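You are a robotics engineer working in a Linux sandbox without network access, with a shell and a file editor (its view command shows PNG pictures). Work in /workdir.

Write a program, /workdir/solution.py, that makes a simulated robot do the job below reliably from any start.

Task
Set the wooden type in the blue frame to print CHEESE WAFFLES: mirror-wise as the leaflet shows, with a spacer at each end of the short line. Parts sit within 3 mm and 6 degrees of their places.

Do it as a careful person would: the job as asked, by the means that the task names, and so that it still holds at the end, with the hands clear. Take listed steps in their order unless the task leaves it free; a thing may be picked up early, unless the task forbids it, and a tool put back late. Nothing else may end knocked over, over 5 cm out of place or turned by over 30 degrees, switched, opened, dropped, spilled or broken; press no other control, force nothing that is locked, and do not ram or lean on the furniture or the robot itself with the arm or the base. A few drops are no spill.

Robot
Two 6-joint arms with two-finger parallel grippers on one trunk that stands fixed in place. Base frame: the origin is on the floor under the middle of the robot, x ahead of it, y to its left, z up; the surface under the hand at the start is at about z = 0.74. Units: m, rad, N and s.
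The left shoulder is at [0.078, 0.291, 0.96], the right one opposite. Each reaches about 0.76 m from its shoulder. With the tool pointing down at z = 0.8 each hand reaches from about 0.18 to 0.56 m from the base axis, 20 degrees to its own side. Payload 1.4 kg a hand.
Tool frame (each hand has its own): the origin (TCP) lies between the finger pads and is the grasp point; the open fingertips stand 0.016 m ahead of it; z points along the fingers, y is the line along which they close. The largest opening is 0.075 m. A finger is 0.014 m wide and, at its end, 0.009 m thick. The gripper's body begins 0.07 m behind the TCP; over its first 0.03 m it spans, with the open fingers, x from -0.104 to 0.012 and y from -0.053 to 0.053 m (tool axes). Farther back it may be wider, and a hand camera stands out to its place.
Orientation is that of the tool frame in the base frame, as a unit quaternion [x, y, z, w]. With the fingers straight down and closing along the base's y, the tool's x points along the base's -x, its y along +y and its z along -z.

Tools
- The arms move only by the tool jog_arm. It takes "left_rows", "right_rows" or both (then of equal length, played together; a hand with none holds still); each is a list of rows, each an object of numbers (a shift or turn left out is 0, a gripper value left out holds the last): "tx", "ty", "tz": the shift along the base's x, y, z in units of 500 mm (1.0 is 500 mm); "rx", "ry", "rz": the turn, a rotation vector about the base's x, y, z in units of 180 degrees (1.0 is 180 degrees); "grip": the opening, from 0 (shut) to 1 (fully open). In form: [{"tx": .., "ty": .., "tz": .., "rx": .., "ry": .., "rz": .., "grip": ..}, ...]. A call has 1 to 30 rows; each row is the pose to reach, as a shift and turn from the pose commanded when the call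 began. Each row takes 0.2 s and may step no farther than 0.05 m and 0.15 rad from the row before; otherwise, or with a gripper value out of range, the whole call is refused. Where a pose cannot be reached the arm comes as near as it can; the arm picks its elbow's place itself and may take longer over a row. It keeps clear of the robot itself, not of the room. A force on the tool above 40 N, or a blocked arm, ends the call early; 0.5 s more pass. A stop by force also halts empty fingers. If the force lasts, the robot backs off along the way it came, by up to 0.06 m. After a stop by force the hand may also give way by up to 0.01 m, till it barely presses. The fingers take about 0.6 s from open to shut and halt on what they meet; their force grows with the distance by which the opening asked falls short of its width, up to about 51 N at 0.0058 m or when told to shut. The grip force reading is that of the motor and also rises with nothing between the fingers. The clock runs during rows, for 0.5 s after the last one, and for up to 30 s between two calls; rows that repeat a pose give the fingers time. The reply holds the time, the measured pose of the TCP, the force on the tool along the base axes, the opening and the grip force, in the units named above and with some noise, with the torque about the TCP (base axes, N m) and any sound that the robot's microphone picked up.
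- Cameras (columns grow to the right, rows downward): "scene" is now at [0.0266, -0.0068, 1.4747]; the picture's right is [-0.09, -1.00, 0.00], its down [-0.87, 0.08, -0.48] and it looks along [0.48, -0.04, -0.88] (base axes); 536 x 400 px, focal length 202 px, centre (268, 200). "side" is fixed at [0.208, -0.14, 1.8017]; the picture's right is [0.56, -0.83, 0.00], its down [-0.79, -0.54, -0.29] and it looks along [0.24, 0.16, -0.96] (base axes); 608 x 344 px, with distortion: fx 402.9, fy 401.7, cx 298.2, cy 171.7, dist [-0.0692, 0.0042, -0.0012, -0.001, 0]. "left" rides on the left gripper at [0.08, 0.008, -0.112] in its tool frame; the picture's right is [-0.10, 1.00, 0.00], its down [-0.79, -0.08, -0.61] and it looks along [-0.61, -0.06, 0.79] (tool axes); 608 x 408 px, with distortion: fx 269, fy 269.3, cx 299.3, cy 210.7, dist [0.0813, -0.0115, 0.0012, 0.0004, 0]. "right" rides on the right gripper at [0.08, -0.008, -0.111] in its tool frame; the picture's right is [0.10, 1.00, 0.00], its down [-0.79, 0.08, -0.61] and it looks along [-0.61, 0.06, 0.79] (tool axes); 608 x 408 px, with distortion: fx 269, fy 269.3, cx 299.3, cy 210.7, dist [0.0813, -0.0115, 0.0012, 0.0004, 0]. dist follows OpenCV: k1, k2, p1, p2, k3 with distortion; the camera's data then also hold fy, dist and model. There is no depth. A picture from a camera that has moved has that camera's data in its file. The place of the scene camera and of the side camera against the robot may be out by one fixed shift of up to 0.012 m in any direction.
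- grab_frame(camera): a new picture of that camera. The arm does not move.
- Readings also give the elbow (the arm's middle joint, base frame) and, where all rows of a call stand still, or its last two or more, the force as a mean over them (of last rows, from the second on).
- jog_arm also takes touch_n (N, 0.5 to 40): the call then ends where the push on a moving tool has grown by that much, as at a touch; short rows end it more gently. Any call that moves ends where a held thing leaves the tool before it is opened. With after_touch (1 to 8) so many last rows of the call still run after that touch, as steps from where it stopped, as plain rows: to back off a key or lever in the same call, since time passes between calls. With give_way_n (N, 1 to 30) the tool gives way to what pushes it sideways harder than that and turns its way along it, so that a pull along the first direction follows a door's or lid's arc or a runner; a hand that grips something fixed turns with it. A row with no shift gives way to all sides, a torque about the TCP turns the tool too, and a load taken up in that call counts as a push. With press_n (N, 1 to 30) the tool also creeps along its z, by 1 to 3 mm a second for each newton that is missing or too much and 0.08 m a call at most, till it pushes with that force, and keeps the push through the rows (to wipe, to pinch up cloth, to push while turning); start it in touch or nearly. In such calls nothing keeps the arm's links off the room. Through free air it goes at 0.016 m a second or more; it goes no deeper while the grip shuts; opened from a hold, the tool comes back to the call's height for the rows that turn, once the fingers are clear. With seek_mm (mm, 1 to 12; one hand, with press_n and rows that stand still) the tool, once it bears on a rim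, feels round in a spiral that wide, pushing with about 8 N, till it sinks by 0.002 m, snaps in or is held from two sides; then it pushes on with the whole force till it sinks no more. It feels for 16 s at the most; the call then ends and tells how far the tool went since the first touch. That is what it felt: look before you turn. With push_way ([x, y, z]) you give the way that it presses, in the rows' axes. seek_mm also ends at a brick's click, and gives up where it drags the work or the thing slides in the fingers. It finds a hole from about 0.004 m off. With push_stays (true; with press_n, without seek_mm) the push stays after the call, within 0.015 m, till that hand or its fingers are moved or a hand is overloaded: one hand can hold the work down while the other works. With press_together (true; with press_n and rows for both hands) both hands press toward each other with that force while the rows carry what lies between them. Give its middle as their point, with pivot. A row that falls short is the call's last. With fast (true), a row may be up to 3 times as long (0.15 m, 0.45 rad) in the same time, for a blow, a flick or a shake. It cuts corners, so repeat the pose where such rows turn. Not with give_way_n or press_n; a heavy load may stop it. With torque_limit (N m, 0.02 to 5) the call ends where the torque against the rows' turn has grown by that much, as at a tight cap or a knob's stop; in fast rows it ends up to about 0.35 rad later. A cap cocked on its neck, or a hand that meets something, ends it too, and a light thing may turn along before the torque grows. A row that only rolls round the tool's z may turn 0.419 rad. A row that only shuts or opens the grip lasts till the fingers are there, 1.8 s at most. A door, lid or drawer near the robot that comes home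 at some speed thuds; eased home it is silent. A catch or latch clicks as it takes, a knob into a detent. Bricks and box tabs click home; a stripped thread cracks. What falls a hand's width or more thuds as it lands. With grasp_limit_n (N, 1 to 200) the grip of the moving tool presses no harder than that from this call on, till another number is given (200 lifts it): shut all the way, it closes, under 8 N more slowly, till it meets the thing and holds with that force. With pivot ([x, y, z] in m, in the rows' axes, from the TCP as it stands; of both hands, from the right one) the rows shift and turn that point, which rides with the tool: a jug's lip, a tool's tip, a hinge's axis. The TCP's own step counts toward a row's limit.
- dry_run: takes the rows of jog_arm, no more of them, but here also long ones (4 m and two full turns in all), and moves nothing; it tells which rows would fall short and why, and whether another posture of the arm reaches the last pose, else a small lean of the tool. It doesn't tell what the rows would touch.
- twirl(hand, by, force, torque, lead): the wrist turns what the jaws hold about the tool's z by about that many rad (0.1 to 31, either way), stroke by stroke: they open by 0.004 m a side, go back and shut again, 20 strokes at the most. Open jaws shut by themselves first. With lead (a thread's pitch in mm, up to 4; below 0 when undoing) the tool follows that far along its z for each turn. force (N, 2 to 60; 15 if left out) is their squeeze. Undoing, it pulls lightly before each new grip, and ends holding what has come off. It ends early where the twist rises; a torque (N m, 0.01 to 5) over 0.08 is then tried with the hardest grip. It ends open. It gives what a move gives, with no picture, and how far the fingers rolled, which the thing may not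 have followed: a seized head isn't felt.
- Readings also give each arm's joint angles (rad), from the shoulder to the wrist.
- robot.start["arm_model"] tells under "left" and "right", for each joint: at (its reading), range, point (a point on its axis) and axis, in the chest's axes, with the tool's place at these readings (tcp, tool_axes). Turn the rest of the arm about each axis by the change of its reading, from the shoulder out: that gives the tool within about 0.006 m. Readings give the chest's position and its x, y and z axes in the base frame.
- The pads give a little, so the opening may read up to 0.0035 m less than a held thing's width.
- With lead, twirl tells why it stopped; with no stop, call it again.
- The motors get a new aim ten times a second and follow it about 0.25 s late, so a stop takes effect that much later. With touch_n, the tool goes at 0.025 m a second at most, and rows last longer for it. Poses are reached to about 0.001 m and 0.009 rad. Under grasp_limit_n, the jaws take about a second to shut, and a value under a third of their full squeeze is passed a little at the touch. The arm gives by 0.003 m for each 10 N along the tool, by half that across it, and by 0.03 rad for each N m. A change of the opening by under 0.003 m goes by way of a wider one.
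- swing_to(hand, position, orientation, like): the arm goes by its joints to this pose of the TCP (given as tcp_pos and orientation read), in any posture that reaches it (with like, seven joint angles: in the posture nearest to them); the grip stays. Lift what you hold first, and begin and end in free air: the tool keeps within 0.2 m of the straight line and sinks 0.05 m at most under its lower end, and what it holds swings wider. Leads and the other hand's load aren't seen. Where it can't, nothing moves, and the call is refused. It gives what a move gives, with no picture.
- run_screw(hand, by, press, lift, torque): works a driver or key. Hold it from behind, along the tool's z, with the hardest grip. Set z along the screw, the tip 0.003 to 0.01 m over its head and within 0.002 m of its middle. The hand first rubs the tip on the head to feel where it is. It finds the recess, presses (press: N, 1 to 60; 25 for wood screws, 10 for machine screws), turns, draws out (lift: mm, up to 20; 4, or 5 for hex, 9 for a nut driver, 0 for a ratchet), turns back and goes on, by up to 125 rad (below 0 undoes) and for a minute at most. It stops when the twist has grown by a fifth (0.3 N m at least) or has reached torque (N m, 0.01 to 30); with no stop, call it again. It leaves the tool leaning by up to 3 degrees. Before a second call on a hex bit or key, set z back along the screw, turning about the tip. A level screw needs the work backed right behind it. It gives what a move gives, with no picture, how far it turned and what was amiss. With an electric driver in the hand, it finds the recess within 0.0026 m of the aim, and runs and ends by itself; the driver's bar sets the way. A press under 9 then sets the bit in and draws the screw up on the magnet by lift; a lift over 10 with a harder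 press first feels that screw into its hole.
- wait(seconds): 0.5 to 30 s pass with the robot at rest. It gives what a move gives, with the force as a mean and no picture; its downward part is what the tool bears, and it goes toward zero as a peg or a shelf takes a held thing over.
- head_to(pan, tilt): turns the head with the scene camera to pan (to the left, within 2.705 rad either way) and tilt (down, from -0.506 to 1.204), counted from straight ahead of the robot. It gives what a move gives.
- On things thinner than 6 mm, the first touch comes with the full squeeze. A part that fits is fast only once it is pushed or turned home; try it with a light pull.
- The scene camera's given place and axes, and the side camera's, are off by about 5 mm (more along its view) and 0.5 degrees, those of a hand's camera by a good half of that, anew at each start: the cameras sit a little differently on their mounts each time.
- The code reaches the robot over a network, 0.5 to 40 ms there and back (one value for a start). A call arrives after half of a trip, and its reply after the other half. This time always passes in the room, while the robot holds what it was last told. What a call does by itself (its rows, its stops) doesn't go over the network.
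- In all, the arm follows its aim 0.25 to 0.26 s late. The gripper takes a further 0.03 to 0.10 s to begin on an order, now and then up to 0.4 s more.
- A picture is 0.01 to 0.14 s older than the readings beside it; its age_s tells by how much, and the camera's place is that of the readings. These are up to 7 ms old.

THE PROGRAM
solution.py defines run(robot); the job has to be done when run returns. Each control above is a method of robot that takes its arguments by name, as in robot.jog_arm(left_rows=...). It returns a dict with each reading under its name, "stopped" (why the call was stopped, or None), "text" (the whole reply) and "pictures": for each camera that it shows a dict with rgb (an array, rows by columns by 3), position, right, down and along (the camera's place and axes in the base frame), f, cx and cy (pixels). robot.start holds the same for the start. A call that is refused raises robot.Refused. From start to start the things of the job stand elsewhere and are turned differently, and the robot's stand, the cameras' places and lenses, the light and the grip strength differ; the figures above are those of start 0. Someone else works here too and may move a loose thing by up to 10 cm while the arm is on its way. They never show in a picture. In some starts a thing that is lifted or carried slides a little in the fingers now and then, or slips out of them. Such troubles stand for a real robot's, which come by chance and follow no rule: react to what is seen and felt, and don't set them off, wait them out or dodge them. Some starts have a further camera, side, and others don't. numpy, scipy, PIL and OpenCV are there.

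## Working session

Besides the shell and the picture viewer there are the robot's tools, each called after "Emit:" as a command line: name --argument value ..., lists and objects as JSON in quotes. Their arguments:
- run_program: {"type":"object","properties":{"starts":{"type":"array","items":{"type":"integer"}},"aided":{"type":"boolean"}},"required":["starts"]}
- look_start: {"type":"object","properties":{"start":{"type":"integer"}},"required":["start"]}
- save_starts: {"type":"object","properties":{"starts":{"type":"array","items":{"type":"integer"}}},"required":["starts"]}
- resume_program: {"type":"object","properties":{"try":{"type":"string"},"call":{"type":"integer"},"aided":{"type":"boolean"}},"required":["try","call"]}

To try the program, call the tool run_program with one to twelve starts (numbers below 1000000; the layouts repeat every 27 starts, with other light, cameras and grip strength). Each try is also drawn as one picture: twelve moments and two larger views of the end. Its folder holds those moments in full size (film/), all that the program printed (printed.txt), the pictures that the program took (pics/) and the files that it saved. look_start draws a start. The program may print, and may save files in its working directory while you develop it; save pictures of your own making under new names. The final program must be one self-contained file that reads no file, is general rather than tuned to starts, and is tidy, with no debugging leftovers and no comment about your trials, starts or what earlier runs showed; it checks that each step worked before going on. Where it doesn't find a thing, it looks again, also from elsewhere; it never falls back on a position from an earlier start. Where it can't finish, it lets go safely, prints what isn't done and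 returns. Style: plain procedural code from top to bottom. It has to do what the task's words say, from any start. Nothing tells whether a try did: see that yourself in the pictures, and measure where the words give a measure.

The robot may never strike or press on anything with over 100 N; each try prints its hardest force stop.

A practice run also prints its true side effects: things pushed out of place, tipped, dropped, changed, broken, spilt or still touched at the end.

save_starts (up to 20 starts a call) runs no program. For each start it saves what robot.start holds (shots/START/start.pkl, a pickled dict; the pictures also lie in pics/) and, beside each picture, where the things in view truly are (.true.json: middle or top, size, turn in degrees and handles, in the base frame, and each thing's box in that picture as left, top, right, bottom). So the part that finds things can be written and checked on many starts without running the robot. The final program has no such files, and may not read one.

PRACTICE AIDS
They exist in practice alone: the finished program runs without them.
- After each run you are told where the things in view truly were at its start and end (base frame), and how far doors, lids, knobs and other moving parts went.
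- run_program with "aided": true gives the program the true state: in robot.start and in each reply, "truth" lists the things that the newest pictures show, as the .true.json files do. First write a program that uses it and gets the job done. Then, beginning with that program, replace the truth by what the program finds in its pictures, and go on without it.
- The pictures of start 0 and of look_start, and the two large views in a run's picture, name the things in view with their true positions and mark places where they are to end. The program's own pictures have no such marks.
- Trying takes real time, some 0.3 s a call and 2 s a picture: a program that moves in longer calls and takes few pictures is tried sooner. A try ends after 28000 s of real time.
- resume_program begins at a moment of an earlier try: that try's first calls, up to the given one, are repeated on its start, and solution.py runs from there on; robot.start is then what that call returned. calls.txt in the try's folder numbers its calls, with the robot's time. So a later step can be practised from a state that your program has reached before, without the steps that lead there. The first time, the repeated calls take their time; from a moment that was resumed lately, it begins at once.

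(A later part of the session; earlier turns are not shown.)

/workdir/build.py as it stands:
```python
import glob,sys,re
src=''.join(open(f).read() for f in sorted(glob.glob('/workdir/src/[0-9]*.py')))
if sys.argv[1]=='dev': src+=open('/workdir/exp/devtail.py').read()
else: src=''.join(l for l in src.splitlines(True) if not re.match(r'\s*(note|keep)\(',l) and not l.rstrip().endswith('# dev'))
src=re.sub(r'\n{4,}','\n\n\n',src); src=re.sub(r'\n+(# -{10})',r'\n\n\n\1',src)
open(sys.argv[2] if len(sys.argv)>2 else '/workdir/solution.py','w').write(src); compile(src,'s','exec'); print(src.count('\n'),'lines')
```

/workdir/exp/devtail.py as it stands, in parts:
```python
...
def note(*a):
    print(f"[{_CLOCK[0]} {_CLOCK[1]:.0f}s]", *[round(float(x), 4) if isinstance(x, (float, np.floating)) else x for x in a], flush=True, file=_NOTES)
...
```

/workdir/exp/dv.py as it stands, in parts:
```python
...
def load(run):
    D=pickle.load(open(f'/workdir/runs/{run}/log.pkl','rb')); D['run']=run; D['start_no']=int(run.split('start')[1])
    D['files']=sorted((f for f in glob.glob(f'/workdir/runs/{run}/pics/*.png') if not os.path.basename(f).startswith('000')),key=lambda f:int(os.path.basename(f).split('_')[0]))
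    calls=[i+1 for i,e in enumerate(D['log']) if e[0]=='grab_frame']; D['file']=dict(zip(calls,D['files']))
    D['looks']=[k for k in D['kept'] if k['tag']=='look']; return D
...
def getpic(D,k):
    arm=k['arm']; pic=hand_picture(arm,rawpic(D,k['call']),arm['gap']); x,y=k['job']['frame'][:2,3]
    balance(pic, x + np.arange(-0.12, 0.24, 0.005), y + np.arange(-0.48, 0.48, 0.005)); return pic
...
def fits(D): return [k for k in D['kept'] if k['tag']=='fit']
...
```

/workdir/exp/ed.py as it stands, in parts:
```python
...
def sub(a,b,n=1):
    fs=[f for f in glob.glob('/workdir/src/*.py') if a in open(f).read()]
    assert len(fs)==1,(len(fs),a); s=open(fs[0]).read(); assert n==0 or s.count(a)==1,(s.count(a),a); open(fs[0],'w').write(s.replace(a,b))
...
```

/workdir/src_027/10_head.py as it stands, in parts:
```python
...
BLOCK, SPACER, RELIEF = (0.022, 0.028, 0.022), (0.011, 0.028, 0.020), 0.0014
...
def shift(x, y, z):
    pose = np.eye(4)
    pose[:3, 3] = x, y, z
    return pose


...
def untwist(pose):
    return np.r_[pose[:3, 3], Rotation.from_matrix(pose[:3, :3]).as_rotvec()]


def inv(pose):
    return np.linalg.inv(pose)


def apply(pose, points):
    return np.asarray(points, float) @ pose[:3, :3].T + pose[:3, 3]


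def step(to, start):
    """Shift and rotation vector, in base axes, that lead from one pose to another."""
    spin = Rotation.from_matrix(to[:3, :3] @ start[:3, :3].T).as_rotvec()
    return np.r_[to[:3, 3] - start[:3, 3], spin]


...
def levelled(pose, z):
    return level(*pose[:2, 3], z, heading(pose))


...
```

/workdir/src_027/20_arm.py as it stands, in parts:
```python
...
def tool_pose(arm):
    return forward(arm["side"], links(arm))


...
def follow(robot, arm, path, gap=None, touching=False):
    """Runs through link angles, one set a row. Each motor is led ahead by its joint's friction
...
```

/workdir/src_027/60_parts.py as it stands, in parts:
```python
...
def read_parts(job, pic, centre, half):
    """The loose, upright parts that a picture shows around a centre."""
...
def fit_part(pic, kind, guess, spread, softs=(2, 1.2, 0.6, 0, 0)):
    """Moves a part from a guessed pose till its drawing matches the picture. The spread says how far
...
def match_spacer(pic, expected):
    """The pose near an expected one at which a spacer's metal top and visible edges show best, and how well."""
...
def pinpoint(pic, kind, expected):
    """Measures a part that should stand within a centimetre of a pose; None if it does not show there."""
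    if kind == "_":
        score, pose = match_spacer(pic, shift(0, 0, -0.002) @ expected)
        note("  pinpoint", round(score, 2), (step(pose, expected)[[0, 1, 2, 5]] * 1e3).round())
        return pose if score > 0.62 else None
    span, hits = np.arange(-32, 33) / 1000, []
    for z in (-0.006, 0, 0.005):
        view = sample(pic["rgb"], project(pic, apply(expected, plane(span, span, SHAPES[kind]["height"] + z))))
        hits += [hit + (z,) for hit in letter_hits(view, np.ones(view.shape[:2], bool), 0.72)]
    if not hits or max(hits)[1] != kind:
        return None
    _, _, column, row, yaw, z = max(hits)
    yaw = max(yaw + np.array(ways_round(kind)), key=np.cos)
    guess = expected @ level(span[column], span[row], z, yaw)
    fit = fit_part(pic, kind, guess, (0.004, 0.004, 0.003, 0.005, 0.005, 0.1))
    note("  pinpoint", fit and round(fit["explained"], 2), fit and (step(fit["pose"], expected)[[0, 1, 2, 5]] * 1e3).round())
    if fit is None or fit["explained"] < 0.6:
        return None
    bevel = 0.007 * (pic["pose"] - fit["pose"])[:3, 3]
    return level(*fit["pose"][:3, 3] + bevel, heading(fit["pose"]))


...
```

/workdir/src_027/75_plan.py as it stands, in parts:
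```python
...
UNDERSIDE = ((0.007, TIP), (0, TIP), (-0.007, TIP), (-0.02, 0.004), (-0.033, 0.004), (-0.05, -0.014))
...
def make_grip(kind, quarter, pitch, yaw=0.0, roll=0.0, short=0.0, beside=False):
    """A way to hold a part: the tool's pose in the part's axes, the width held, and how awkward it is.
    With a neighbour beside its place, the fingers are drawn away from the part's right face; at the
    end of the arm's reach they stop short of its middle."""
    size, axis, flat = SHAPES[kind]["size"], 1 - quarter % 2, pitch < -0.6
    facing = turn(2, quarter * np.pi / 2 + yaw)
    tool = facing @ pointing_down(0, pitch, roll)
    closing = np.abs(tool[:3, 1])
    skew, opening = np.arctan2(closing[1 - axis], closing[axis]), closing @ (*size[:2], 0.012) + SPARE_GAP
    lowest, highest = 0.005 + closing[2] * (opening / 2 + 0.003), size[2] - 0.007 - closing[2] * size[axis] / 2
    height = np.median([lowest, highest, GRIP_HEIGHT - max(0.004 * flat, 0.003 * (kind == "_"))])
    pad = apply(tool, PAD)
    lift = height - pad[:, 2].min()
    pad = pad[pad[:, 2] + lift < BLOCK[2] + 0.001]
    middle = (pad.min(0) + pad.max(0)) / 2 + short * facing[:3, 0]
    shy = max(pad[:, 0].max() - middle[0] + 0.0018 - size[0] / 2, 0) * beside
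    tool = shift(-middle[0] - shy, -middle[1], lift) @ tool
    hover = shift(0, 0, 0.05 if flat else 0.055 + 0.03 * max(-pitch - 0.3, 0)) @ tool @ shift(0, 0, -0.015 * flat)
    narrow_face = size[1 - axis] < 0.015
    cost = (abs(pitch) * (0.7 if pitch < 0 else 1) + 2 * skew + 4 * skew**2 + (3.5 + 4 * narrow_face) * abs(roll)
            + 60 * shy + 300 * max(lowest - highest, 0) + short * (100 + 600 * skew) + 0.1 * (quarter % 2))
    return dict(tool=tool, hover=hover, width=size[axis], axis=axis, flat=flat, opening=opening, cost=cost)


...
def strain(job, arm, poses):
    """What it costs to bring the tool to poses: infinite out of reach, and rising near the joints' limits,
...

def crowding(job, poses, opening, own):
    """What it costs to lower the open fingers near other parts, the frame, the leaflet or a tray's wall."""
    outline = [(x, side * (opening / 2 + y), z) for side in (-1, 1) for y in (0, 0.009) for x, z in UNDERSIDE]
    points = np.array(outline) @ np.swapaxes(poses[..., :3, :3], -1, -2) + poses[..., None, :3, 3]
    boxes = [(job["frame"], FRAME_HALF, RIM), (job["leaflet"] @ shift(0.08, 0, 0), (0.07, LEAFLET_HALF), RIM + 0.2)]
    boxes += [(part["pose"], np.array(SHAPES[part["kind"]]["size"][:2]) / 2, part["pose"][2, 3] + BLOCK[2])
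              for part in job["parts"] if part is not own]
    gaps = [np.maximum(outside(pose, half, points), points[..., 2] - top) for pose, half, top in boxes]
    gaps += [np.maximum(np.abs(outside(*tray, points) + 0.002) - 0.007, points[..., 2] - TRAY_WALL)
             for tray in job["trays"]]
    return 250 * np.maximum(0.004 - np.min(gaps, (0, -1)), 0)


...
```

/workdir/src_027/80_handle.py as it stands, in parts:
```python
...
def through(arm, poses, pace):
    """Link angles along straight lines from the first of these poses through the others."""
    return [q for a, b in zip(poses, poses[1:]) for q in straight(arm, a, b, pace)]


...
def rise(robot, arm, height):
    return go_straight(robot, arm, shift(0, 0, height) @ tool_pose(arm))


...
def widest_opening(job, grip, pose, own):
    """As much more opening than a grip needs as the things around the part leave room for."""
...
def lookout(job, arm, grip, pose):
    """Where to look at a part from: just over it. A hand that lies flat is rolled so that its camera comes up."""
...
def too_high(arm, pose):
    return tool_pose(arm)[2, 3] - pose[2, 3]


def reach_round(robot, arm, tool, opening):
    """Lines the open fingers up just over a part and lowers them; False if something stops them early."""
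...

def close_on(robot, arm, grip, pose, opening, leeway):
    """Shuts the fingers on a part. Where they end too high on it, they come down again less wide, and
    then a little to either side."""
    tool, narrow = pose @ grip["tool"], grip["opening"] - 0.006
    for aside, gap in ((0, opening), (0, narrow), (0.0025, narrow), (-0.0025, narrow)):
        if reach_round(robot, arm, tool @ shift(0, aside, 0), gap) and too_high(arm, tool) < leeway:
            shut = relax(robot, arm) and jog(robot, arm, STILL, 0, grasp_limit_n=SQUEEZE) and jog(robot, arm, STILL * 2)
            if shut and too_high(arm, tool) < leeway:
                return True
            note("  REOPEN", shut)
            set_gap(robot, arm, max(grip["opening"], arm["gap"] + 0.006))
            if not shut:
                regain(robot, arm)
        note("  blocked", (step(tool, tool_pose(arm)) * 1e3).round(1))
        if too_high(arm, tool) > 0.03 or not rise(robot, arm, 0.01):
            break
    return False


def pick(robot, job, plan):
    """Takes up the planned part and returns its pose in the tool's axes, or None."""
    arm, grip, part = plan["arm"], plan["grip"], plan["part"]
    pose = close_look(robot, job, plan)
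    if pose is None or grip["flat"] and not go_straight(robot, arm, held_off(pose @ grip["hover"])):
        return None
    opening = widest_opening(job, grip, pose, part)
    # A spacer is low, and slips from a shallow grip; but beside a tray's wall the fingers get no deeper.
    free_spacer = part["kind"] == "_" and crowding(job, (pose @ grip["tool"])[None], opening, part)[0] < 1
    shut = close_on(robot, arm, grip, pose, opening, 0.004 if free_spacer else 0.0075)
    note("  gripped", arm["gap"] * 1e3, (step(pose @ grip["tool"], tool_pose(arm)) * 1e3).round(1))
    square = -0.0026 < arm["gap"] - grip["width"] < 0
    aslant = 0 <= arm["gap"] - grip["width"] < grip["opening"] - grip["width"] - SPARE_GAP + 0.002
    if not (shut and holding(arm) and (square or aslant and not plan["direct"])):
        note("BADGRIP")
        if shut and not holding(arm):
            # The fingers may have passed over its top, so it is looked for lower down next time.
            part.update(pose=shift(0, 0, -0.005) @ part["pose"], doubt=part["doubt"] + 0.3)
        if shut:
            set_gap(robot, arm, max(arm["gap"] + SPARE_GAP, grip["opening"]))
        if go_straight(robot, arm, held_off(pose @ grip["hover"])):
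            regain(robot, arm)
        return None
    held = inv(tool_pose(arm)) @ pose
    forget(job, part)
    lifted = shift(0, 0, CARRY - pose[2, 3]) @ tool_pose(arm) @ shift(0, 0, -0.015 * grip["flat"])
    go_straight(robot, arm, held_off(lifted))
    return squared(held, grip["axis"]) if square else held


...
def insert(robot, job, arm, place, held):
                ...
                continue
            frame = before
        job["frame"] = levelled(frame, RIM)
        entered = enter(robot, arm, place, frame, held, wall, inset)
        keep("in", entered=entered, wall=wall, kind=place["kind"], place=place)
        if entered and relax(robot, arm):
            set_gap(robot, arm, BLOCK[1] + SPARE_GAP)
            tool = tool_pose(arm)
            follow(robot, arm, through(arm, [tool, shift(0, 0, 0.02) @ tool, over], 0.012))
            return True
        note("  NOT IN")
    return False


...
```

```bash
cd /workdir/exp; cat > z40.py <<'EOF'
from dv import *
out=[]
for d in sorted(sum([glob.glob(f'../runs/{r}_*') for r in sys.argv[1:]],[])):
    D=load(os.path.basename(d)); F=fits(D)
    for i,k in enumerate(F):
        if k['stage']!='hover' or k['kind']!='_' or k['fit'] is None: continue
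        nxt=F[i+1] if i+1<len(F) else None
        held=None
        if nxt and nxt['stage']=='held' and nxt['kind']=='_' and nxt['fit']: held=untwist(inv(nxt['guess'])@nxt['fit']['pose'])
        L=[l for l in D['looks'] if k['call']<=l['call']<=k['call']+2]
        row=dict(run=D['run'],call=k['call'],held=held,floor=k['guess'][2,3],arm=k['arm']['name'],at=k['guess'][:2,3],seen=k['fit']['pose'],a=[],b=[],m=[],eye=[])
        for l in L:
            pic=getpic(D,l); sc,P=match_spacer(pic,shift(0,0,-.002)@(k['guess'] if l is L[0] else levelled(k['fit']['pose'],row['floor'])))
            row['m'].append(P); row['eye'].append(pic['pose'][:3,3])
            f=fit_part(pic,'_',P,(0.004,0.004,0.004,0.005,0.005,0.1))
            row['a'].append(None if f is None else (f['pose'],f['explained']))
            nb=[]
            for p in read_parts(l['job'],pic,P[:2,3],(0.15,0.15)):
                if p['kind']!='_':
                    s=pinpoint(pic,p['kind'],p['pose'])
                    if s is not None: nb.append((*(s[:2,3]-P[:2,3]),s[2,3]-p['pose'][2,3]))
            row['b'].append(nb)
        out.append(row)
        z=lambda P:(P[2,3]-row['floor'])*1e3
        print(D['run'],k['call'],row['arm'][0],'ref %5.1f'%(np.nan if held is None else held[2]*1e3-2),'fit',[a and (round(z(a[0]),1),round(a[1],2)) for a in row['a']],'nb',[[ (round(np.hypot(x,y)*100),round(zz*1e3,1)) for x,y,zz in sorted(nb,key=lambda v:np.hypot(*v[:2]))[:3]] for nb in row['b'][:1]],flush=True)
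pickle.dump(out,open('z40_'+'_'.join(sys.argv[1:])+'.pkl','wb'))
EOF
(python3 z40.py 027 > z40a.txt 2>&1 &  python3 z40.py 026 023 > z40b.txt 2>&1; wait); cat z40a.txt z40b.txt
```

```text
027_start359 73 r ref  -5.6 fit [(-5.4, 0.98), (-1.8, 0.97)] nb [[(5, -1.7), (10, 3.3), (10, 0.0)]]
027_start359 240 l ref  -5.9 fit [(-8.6, 0.98), (-8.4, 0.98)] nb [[(7, -2.8), (11, -4.7)]]
027_start380 70 l ref  -4.1 fit [(-3.6, 0.7), (-0.4, 0.85)] nb [[(7, -0.1)]]
027_start380 279 r ref   nan fit [(-5.3, 0.97), (-2.8, 0.95)] nb [[]]
027_start380 295 r ref   0.4 fit [(-6.4, 0.99), (-4.8, 0.99)] nb [[(11, -3.2)]]
027_start383 70 l ref  -4.6 fit [(-1.1, 0.62), (-0.7, 0.82)] nb [[]]
027_start383 249 r ref   nan fit [(-5.7, 0.99), (-3.8, 0.99)] nb [[(8, -3.7), (9, -0.9)]]
027_start383 266 l ref  -0.7 fit [(-3.0, 0.93), (-2.5, 0.95)] nb [[]]
027_start383 549 l ref  -1.6 fit [(-2.7, 0.89), (-2.7, 0.88)] nb [[(10, -5.3)]]
027_start403 72 l ref   nan fit [(-0.6, 0.82), (-2.9, 0.78)] nb [[(5, -4.6)]]
027_start403 89 r ref  -2.2 fit [(1.2, 0.91), (-0.5, 0.96)] nb [[(6, -3.1), (7, 2.7)]]
027_start403 311 r ref   nan fit [(-4.6, 0.96), (-7.8, 0.97)] nb [[]]
027_start403 328 r ref   0.5 fit [(-6.5, 0.99), (-5.0, 0.98)] nb [[(7, -0.8), (11, -5.7)]]
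027_start407 72 l ref  -4.3 fit [(-6.7, 0.87), (1.2, 0.78)] nb [[(7, -0.3)]]
027_start407 283 r ref   nan fit [(-3.2, 0.96), (-5.1, 0.96)] nb [[]]
027_start407 300 r ref  -2.1 fit [(-6.2, 0.99), (-3.0, 0.99)] nb [[(11, -2.7)]]
027_start410 70 l ref  -4.8 fit [(-0.3, 0.58), (-2.5, 0.73)] nb [[]]
027_start410 268 r ref   nan fit [(-5.3, 0.98), (-5.2, 0.98)] nb [[(8, -0.8), (9, -1.3)]]
027_start410 285 l ref  -3.2 fit [(-3.4, 0.9), (-4.5, 0.92)] nb [[]]
027_start421 72 l ref   nan fit [(-1.3, 0.78), (-2.4, 0.82)] nb [[(7, -3.1), (11, -4.3)]]
027_start421 89 r ref  -3.7 fit [(-10.3, 0.94), (-3.5, 0.74)] nb [[]]
027_start448 74 l ref   nan fit [(-6.6, 0.98), (-3.4, 0.95)] nb [[(7, -3.8)]]
027_start448 92 r ref  -3.9 fit [(-8.7, 0.98), (-5.5, 0.96)] nb [[(5, -1.1), (10, -1.3)]]
027_start448 287 r ref  -3.6 fit [(-6.9, 0.97), (-5.8, 0.96)] nb [[]]
027_start448 339 l ref  -1.7 fit [(-2.3, 0.82), (-3.9, 0.92)] nb [[]]
027_start450 70 l ref  -3.5 fit [(-5.7, 0.95), (-5.9, 0.95)] nb [[(8, -3.8)]]
027_start450 277 r ref   nan fit [(-5.9, 0.92), (-7.4, 0.97)] nb [[]]
027_start450 297 l ref  -2.8 fit [(-0.2, 0.91), (-1.1, 0.92)] nb [[]]
027_start450 342 r ref  -3.1 fit [(-7.1, 0.99), (-6.9, 0.99)] nb [[]]
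027_start477 72 l ref  -1.7 fit [(-4.6, 0.96), (-4.5, 0.97)] nb [[(8, -1.6)]]
027_start477 237 l ref   nan fit [(-2.3, 0.86), (1.5, 0.68)] nb [[]]
027_start477 294 r ref   nan fit [(-2.9, 0.94), (-2.5, 0.96)] nb [[]]
027_start477 312 l ref   0.7 fit [(1.2, 0.97), (0.6, 0.97)] nb [[]]
027_start477 355 r ref  -3.2 fit [(-6.2, 0.99), (-3.9, 0.99)] nb [[(10, -1.0)]]
027_start504 72 l ref  -0.0 fit [(-5.5, 0.94), (-1.5, 0.92)] nb [[(8, -4.1)]]
027_start504 233 r ref   nan fit [(-3.3, 0.95), (-1.9, 0.93)] nb [[]]
027_start504 251 l ref   0.6 fit [(-0.4, 0.97), (-0.3, 0.97)] nb [[]]
027_start531 74 l ref  -1.3 fit [(-7.0, 0.93), (-5.7, 0.92)] nb [[(8, -4.1)]]
027_start531 239 r ref   nan fit [(-4.6, 0.89), (-4.5, 0.91)] nb [[]]
027_start531 262 l ref   0.4 fit [(-2.2, 0.88), (-2.3, 0.87)] nb [[]]
023_start261 72 l ref  -4.3 fit [(-6.4, 0.96), (-5.1, 0.96)] nb [[(8, -3.6)]]
023_start261 248 l ref   nan fit [(-1.8, 0.88), (-0.3, 0.57)] nb [[]]
023_start261 287 l ref   nan fit [(-3.6, 0.91), (0.6, 0.72)] nb [[]]
023_start261 320 l ref   nan fit [(3.4, 0.96), (2.7, 0.98)] nb [[]]
023_start261 352 l ref  -2.6 fit [(-4.4, 0.84), (-3.5, 0.91)] nb [[]]
023_start263 75 r ref  -5.3 fit [(-4.8, 0.97), (-6.4, 0.98)] nb [[(11, -1.7), (13, 3.2)]]
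023_start263 239 l ref  -1.9 fit [(-3.4, 0.79), (-4.2, 0.92)] nb [[]]
023_start264 73 r ref  -3.6 fit [(-7.1, 0.93), (-6.8, 0.96)] nb [[(5, -1.9)]]
023_start264 270 l ref   nan fit [(0.7, 0.66), (-3.0, 0.86)] nb [[]]
023_start266 71 r ref  -4.0 fit [(-5.4, 0.99), (-3.0, 0.97)] nb [[(5, -3.3), (12, -4.2)]]
023_start266 259 l ref  -4.5 fit [(-7.0, 0.88), (-2.4, 0.84)] nb [[]]
023_start268 72 l ref   nan fit [(-5.6, 0.79), (-2.8, 0.74)] nb [[(5, -2.1)]]
023_start268 89 r ref  -2.9 fit [(-0.3, 0.94), (-2.1, 0.98)] nb [[(6, -1.4), (7, 0.5), (11, 5.2)]]
023_start268 323 r ref   nan fit [(-10.3, 0.99), (-4.0, 0.98)] nb [[]]
023_start268 343 r ref  -0.8 fit [(-6.8, 0.99), (-4.7, 0.99)] nb [[(7, 0.0), (11, -4.4)]]
023_start272 72 l ref  -1.5 fit [(-7.3, 0.8), (2.8, 0.69)] nb [[(6, 3.3)]]
023_start272 278 l ref   0.1 fit [(-2.1, 0.87), (-0.2, 0.85)] nb [[(5, 5.5), (10, 0.6)]]
023_start272 321 r ref  -2.2 fit [(-4.5, 0.94), (-4.6, 0.92)] nb [[]]
023_start282 75 r ref  -2.8 fit [(-4.4, 0.97), (-3.5, 0.98)] nb [[(6, -4.6), (11, -2.4)]]
023_start282 323 l ref  -2.1 fit [(-0.7, 0.95), (-1.4, 0.95)] nb [[(4, -2.8), (9, 1.1)]]
023_start285 77 r ref  -3.8 fit [(-7.3, 0.97), (-4.8, 0.93)] nb [[(8, -2.7), (9, -3.1)]]
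023_start285 285 l ref   nan fit [(-3.4, 0.97), (-4.4, 0.94)] nb [[(11, -3.3)]]
023_start285 303 r ref   1.4 fit [(2.7, 0.96), (0.6, 0.98)] nb [[(6, 2.3), (7, -0.2)]]
023_start286 72 l ref   nan fit [(-2.8, 0.65), (-4.5, 0.85)] nb [[(7, -3.7), (11, -5.6)]]
023_start286 89 r ref  -4.5 fit [(-9.1, 0.98), (-7.1, 0.98)] nb [[(6, -0.4), (10, 0.9)]]
023_start286 266 r ref  -3.2 fit [(-8.4, 0.97), (-6.3, 0.96)] nb [[]]
023_start287 72 l ref   nan fit [(-5.5, 0.83), (-4.2, 0.89)] nb [[(12, -2.1)]]
023_start287 89 r ref  -1.8 fit [(0.9, 0.98), (-0.9, 0.99)] nb [[(6, -0.6), (13, -4.0)]]
023_start287 268 r ref  -7.1 fit [(-6.3, 0.99), (-3.6, 0.98)] nb [[]]
023_start313 74 l ref   nan fit [(-0.0, 0.6), (-1.0, 0.83)] nb [[(7, -3.2), (11, -4.8)]]
023_start313 91 r ref  -3.7 fit [(-6.3, 0.99), (-4.5, 0.99)] nb [[(6, -3.5), (10, -0.7)]]
023_start313 280 r ref  -3.3 fit [(-7.4, 0.99), (-4.4, 0.99)] nb [[]]
023_start340 70 l ref   nan fit [(1.4, 0.72), (-2.4, 0.92)] nb [[(7, -0.6), (11, -4.4)]]
023_start340 88 r ref  -2.1 fit [(-8.9, 0.99), (-5.4, 0.98)] nb [[(6, -2.8), (10, -0.9)]]
023_start340 264 r ref  -3.0 fit [(-7.6, 0.98), (-4.7, 0.96)] nb [[]]
026_start353 72 l ref   nan fit [(-2.9, 0.87), (3.5, 0.82)] nb [[(6, 0.7)]]
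026_start353 82 l ref   nan fit [(9.8, 0.82), (-2.2, 0.95)] nb [[(6, 0.6), (10, 3.2)]]
026_start353 97 l ref  -2.2 fit [(-4.9, 0.91), (-1.7, 0.91)] nb [[(7, -2.0)]]
026_start353 305 l ref   nan fit [(-10.0, 0.8), (-2.3, 0.95)] nb [[(6, 4.4), (10, 0.5)]]
026_start353 317 l ref   nan fit [(-3.9, 0.9), (0.0, 0.95)] nb [[(10, 0.4)]]
026_start353 328 r ref   nan fit [(-2.8, 0.98), (-5.9, 0.98)] nb [[]]
026_start353 344 r ref  -0.7 fit [(-4.8, 0.98), (-3.9, 0.99)] nb [[(12, -5.7)]]
026_start356 70 l ref  -3.7 fit [(0.7, 0.66), (2.1, 0.79)] nb [[]]
026_start356 254 r ref  -0.4 fit [(-3.9, 0.98), (-4.2, 0.98)] nb [[]]
026_start363 77 r ref  -2.9 fit [(-3.1, 0.98), (-3.3, 0.98)] nb [[(6, -0.9), (11, -1.4)]]
026_start363 324 l ref  -2.0 fit [(-1.8, 0.95), (-2.2, 0.96)] nb [[(4, -4.0), (10, -1.4)]]
026_start366 75 r ref  -8.3 fit [(-8.4, 0.93), (-4.2, 0.89)] nb [[(8, -3.8), (9, -3.9)]]
026_start366 293 l ref   nan fit [(1.3, 0.57), (1.7, 0.65)] nb [[]]
026_start366 311 r ref   0.5 fit [(1.1, 0.92), (3.2, 0.96)] nb [[(6, 3.5)]]
026_start366 354 r ref   nan fit [(-6.2, 0.69), (1.7, 0.87)] nb [[]]
026_start366 364 r ref  -4.5 fit [(-7.3, 0.96), (-6.8, 0.96)] nb [[]]
026_start367 84 l ref   nan fit [(-2.9, 0.97), (-2.0, 0.96)] nb [[]]
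026_start367 103 r ref  -2.0 fit [(-4.7, 0.97), (-1.6, 0.93)] nb [[(7, -4.0), (11, -0.7)]]
026_start367 300 r ref  -5.2 fit [(-8.8, 0.99), (-7.7, 0.98)] nb [[]]
026_start367 351 l ref  -3.9 fit [(-0.9, 0.94), (-2.4, 0.96)] nb [[]]
026_start369 72 l ref  -1.3 fit [(-7.6, 0.95), (-5.5, 0.93)] nb [[(8, -4.2)]]
026_start369 263 l ref   nan fit [(-2.4, 0.85), (-0.2, 0.49)] nb [[]]
026_start369 294 l ref  -1.2 fit [(-1.0, 0.94), (-1.2, 0.94)] nb [[(11, 1.0)]]
026_start372 73 r ref  -6.4 fit [(-6.7, 0.93), (-6.4, 0.93)] nb [[(5, -3.4)]]
026_start372 267 l ref  -0.7 fit [(-1.2, 0.81), (-2.7, 0.94)] nb [[]]
026_start376 72 l ref   nan fit [(-0.6, 0.71), (-3.2, 0.66)] nb [[(5, -3.8)]]
026_start376 89 r ref  -2.0 fit [(0.2, 0.89), (-5.0, 0.97)] nb [[(6, 0.7), (16, -1.5)]]
026_start376 319 r ref   nan fit [(-5.9, 0.98), (-1.3, 0.93)] nb [[]]
026_start376 329 r ref   nan fit [(-7.3, 0.98), (-3.4, 0.95)] nb [[(5, -1.7)]]
026_start376 347 r ref   0.6 fit [(-3.8, 0.99), (-2.9, 0.98)] nb [[(7, -2.3), (11, -3.6)]]
026_start394 72 l ref   nan fit [(-0.9, 0.52), (-4.5, 0.76)] nb [[(7, -3.5), (11, -5.6)]]
026_start394 91 r ref  -3.3 fit [(-6.8, 0.96), (-2.0, 0.7)] nb [[]]
026_start394 268 r ref  -3.1 fit [(-5.9, 0.99), (-3.4, 0.99)] nb [[]]
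026_start396 74 l ref   0.6 fit [(-6.1, 0.98), (-4.8, 0.97)] nb [[(8, -3.8)]]
026_start396 260 l ref   nan fit [(-2.4, 0.86), (-1.7, 0.56)] nb [[]]
026_start396 307 l ref   nan fit [(-1.0, 0.85), (1.6, 0.89)] nb [[]]
026_start396 357 l ref   nan fit [(-2.8, 0.93)] nb [[]]
026_start396 374 l ref   nan fit [(-3.0, 0.92), (-4.9, 0.82)] nb [[]]
026_start396 404 l ref   nan fit [(-1.1, 0.93), (-3.2, 0.96)] nb [[]]
026_start396 458 l ref   nan fit [(-2.3, 0.93)] nb [[]]
026_start396 679 r ref   nan fit [(-3.4, 0.93), (-1.4, 0.78)] nb [[]]
026_start396 697 l ref   0.2 fit [(0.5, 0.96), (0.0, 0.95)] nb [[]]
026_start399 73 r ref  -7.7 fit [(-4.9, 0.98), (-6.4, 0.96)] nb [[(5, -1.7)]]
026_start399 269 l ref  -0.6 fit [(-1.0, 0.78), (-3.3, 0.92)] nb [[]]
026_start423 74 l ref  -4.2 fit [(-4.7, 0.95), (-5.5, 0.95)] nb [[(8, -3.7)]]
026_start423 268 l ref   nan fit [(-3.6, 0.85), (-0.3, 0.77)] nb [[]]
026_start423 325 l ref   nan fit [(-4.6, 0.88), (0.2, 0.62)] nb [[]]
026_start423 354 l ref  -0.8 fit [(-0.4, 0.98), (-1.6, 0.98)] nb [[(12, -2.5)]]
```

```bash
cd /workdir; cat exp/ed.py; cat > /tmp/e1.py <<'EOF'
from ed import *
sub('''GRIP_HEIGHT - max(0.004 * flat, 0.003 * (kind == "_"))''','''GRIP_HEIGHT - max(0.004 * flat, 0.001 * (kind == "_"))''')
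sub('''match_spacer(pic, shift(0, 0, -0.002) @ expected)''','''match_spacer(pic, shift(0, 0, -0.003) @ expected)''')
sub('''def crowding(job, poses, opening, own):
    """What it costs to lower the open fingers near other parts, the frame, the leaflet or a tray's wall."""
    outline = [(x, side * (opening / 2 + y), z) for side in (-1, 1) for y in (0, 0.009) for x, z in UNDERSIDE]
    points = np.array(outline) @ np.swapaxes(poses[..., :3, :3], -1, -2) + poses[..., None, :3, 3]
''','''def undersides(poses, opening):
    """Points on the undersides of both fingers, for each pose of the tool."""
    outline = [(x, side * (opening / 2 + y), z) for side in (-1, 1) for y in (0, 0.009) for x, z in UNDERSIDE]
    return np.array(outline) @ np.swapaxes(poses[..., :3, :3], -1, -2) + poses[..., None, :3, 3]


def crowding(job, poses, opening, own):
    """What it costs to lower the open fingers near other parts, the frame, the leaflet or a tray's wall."""
    points = undersides(poses, opening)
''')
sub('''def close_on(robot, arm, grip, pose, opening, leeway):''','''def feel_floor(robot, job, arm, grip, pose, part):
    """A spacer is too plain for its height to be seen well. Where they have room, the open fingers feel for
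    the floor beside it, and its pose is moved along the line of sight to stand on that floor."""
    lows = np.array([shift(0, 0, -0.0055 * k) @ pose @ grip["tool"] for k in range(6)])
    opening = widest_opening(job, grip, shift(0, 0, -0.011) @ pose, part)
    note("  feel", crowding(job, lows[2:3], opening, part)[0], strain(job, arm, lows[3:4])[0])
    if (grip["flat"] or crowding(job, lows[2:3], opening, part)[0] > 0.5 or strain(job, arm, lows[3:4])[0] == np.inf
            or not reach_round(robot, arm, lows[0], opening)):
        return pose
    for above, low in zip(lows, lows[1:]):
        if not follow(robot, arm, through(arm, [above, low], 0.006), touching=True) or too_high(arm, low) > 0.006:
            break
        note("   low", (step(low, tool_pose(arm)) * 1e3).round(1))
    error = undersides(tool_pose(arm), opening)[:, 2].min() - pose[2, 3]
    note("  FLOOR", round(error * 1e3, 1), (step(low, tool_pose(arm)) * 1e3).round(1))
    sight = apply(pose, (0, 0, SPACER[2])) - (lookout(job, arm, grip, pose) @ arm["mount"])[:3, 3]
    return shift(*sight * error / sight[2]) @ pose if abs(error) < 0.008 else pose


def close_on(robot, arm, grip, pose, opening, leeway):''')
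sub('''    opening = widest_opening(job, grip, pose, part)
    # A spacer is low''','''    if part["kind"] == "_":
        pose = feel_floor(robot, job, arm, grip, pose, part)
    opening = widest_opening(job, grip, pose, part)
    # A spacer is low''')
sub('''[tool, shift(0, 0, 0.02) @ tool, over]''','''[tool, shift(0, 0, 0.028) @ tool, over]''')
EOF
PYTHONPATH=exp python3 /tmp/e1.py && python3 build.py dev && cat exp/x20.py | head -40; cat bx.sh
```

```text
import glob
def sub(a,b,n=1):
    fs=[f for f in glob.glob('/workdir/src/*.py') if a in open(f).read()]
    assert len(fs)==1,(len(fs),a); s=open(fs[0]).read(); assert n==0 or s.count(a)==1,(s.count(a),a); open(fs[0],'w').write(s.replace(a,b))
def redefine(name,text):
    import re
    for f in glob.glob('/workdir/src/*.py'):
        s=open(f).read(); m=re.search(r'^def '+name+r'\(.*?\n(?=\n\n|\Z)',s,re.S|re.M)
        if m:
            rest=s[m.end():]
            open(f,'w').write(s[:m.start()]+(text.strip('\n')+'\n'+rest if text else rest.lstrip('\n'))); return
    raise KeyError(name)
1773 lines

# fault injection: once in the second line, the A is declared faulty; later the L is declared slanted once
_so, _INJ = standing_off, dict(out=0, tamp=0)
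_to = take_out
def take_out(robot, job, place):
    if place["kind"] == "A": _INJ["out"] = 2
    return _to(robot, job, place)
def standing_off(pic, frame, place):
    y = _so(pic, frame, place)
    if place["line"] == "WAFFLES" and place["index"] == 2 and _INJ["out"] == 0:
        _INJ["out"] = 1
        return None
    if place["kind"] == "A" and _INJ["out"] == 1:
        return None
    if place["kind"] == "H" and _INJ["out"] == 1 and _INJ["tamp"] == 0 and y is not None:
        _INJ["tamp"] = 1
        return y + 0.002
    return y
#!/bin/bash
# build an experiment: sources + exp/$1.py (overrides run) + recorder
cat src/[0-9]*.py exp/$1.py exp/devtail.py > solution.py; python3 -c "compile(open('solution.py').read(),'s','exec')"
```

```bash
cd /workdir; cat > /tmp/e2.py <<'EOF'
from ed import *
sub('''    sight = apply(pose, (0, 0, SPACER[2]))''','''    rise(robot, arm, 0.015)
    sight = apply(pose, (0, 0, SPACER[2]))''')
EOF
PYTHONPATH=exp python3 /tmp/e2.py && python3 build.py dev
```

```text
1774 lines
```

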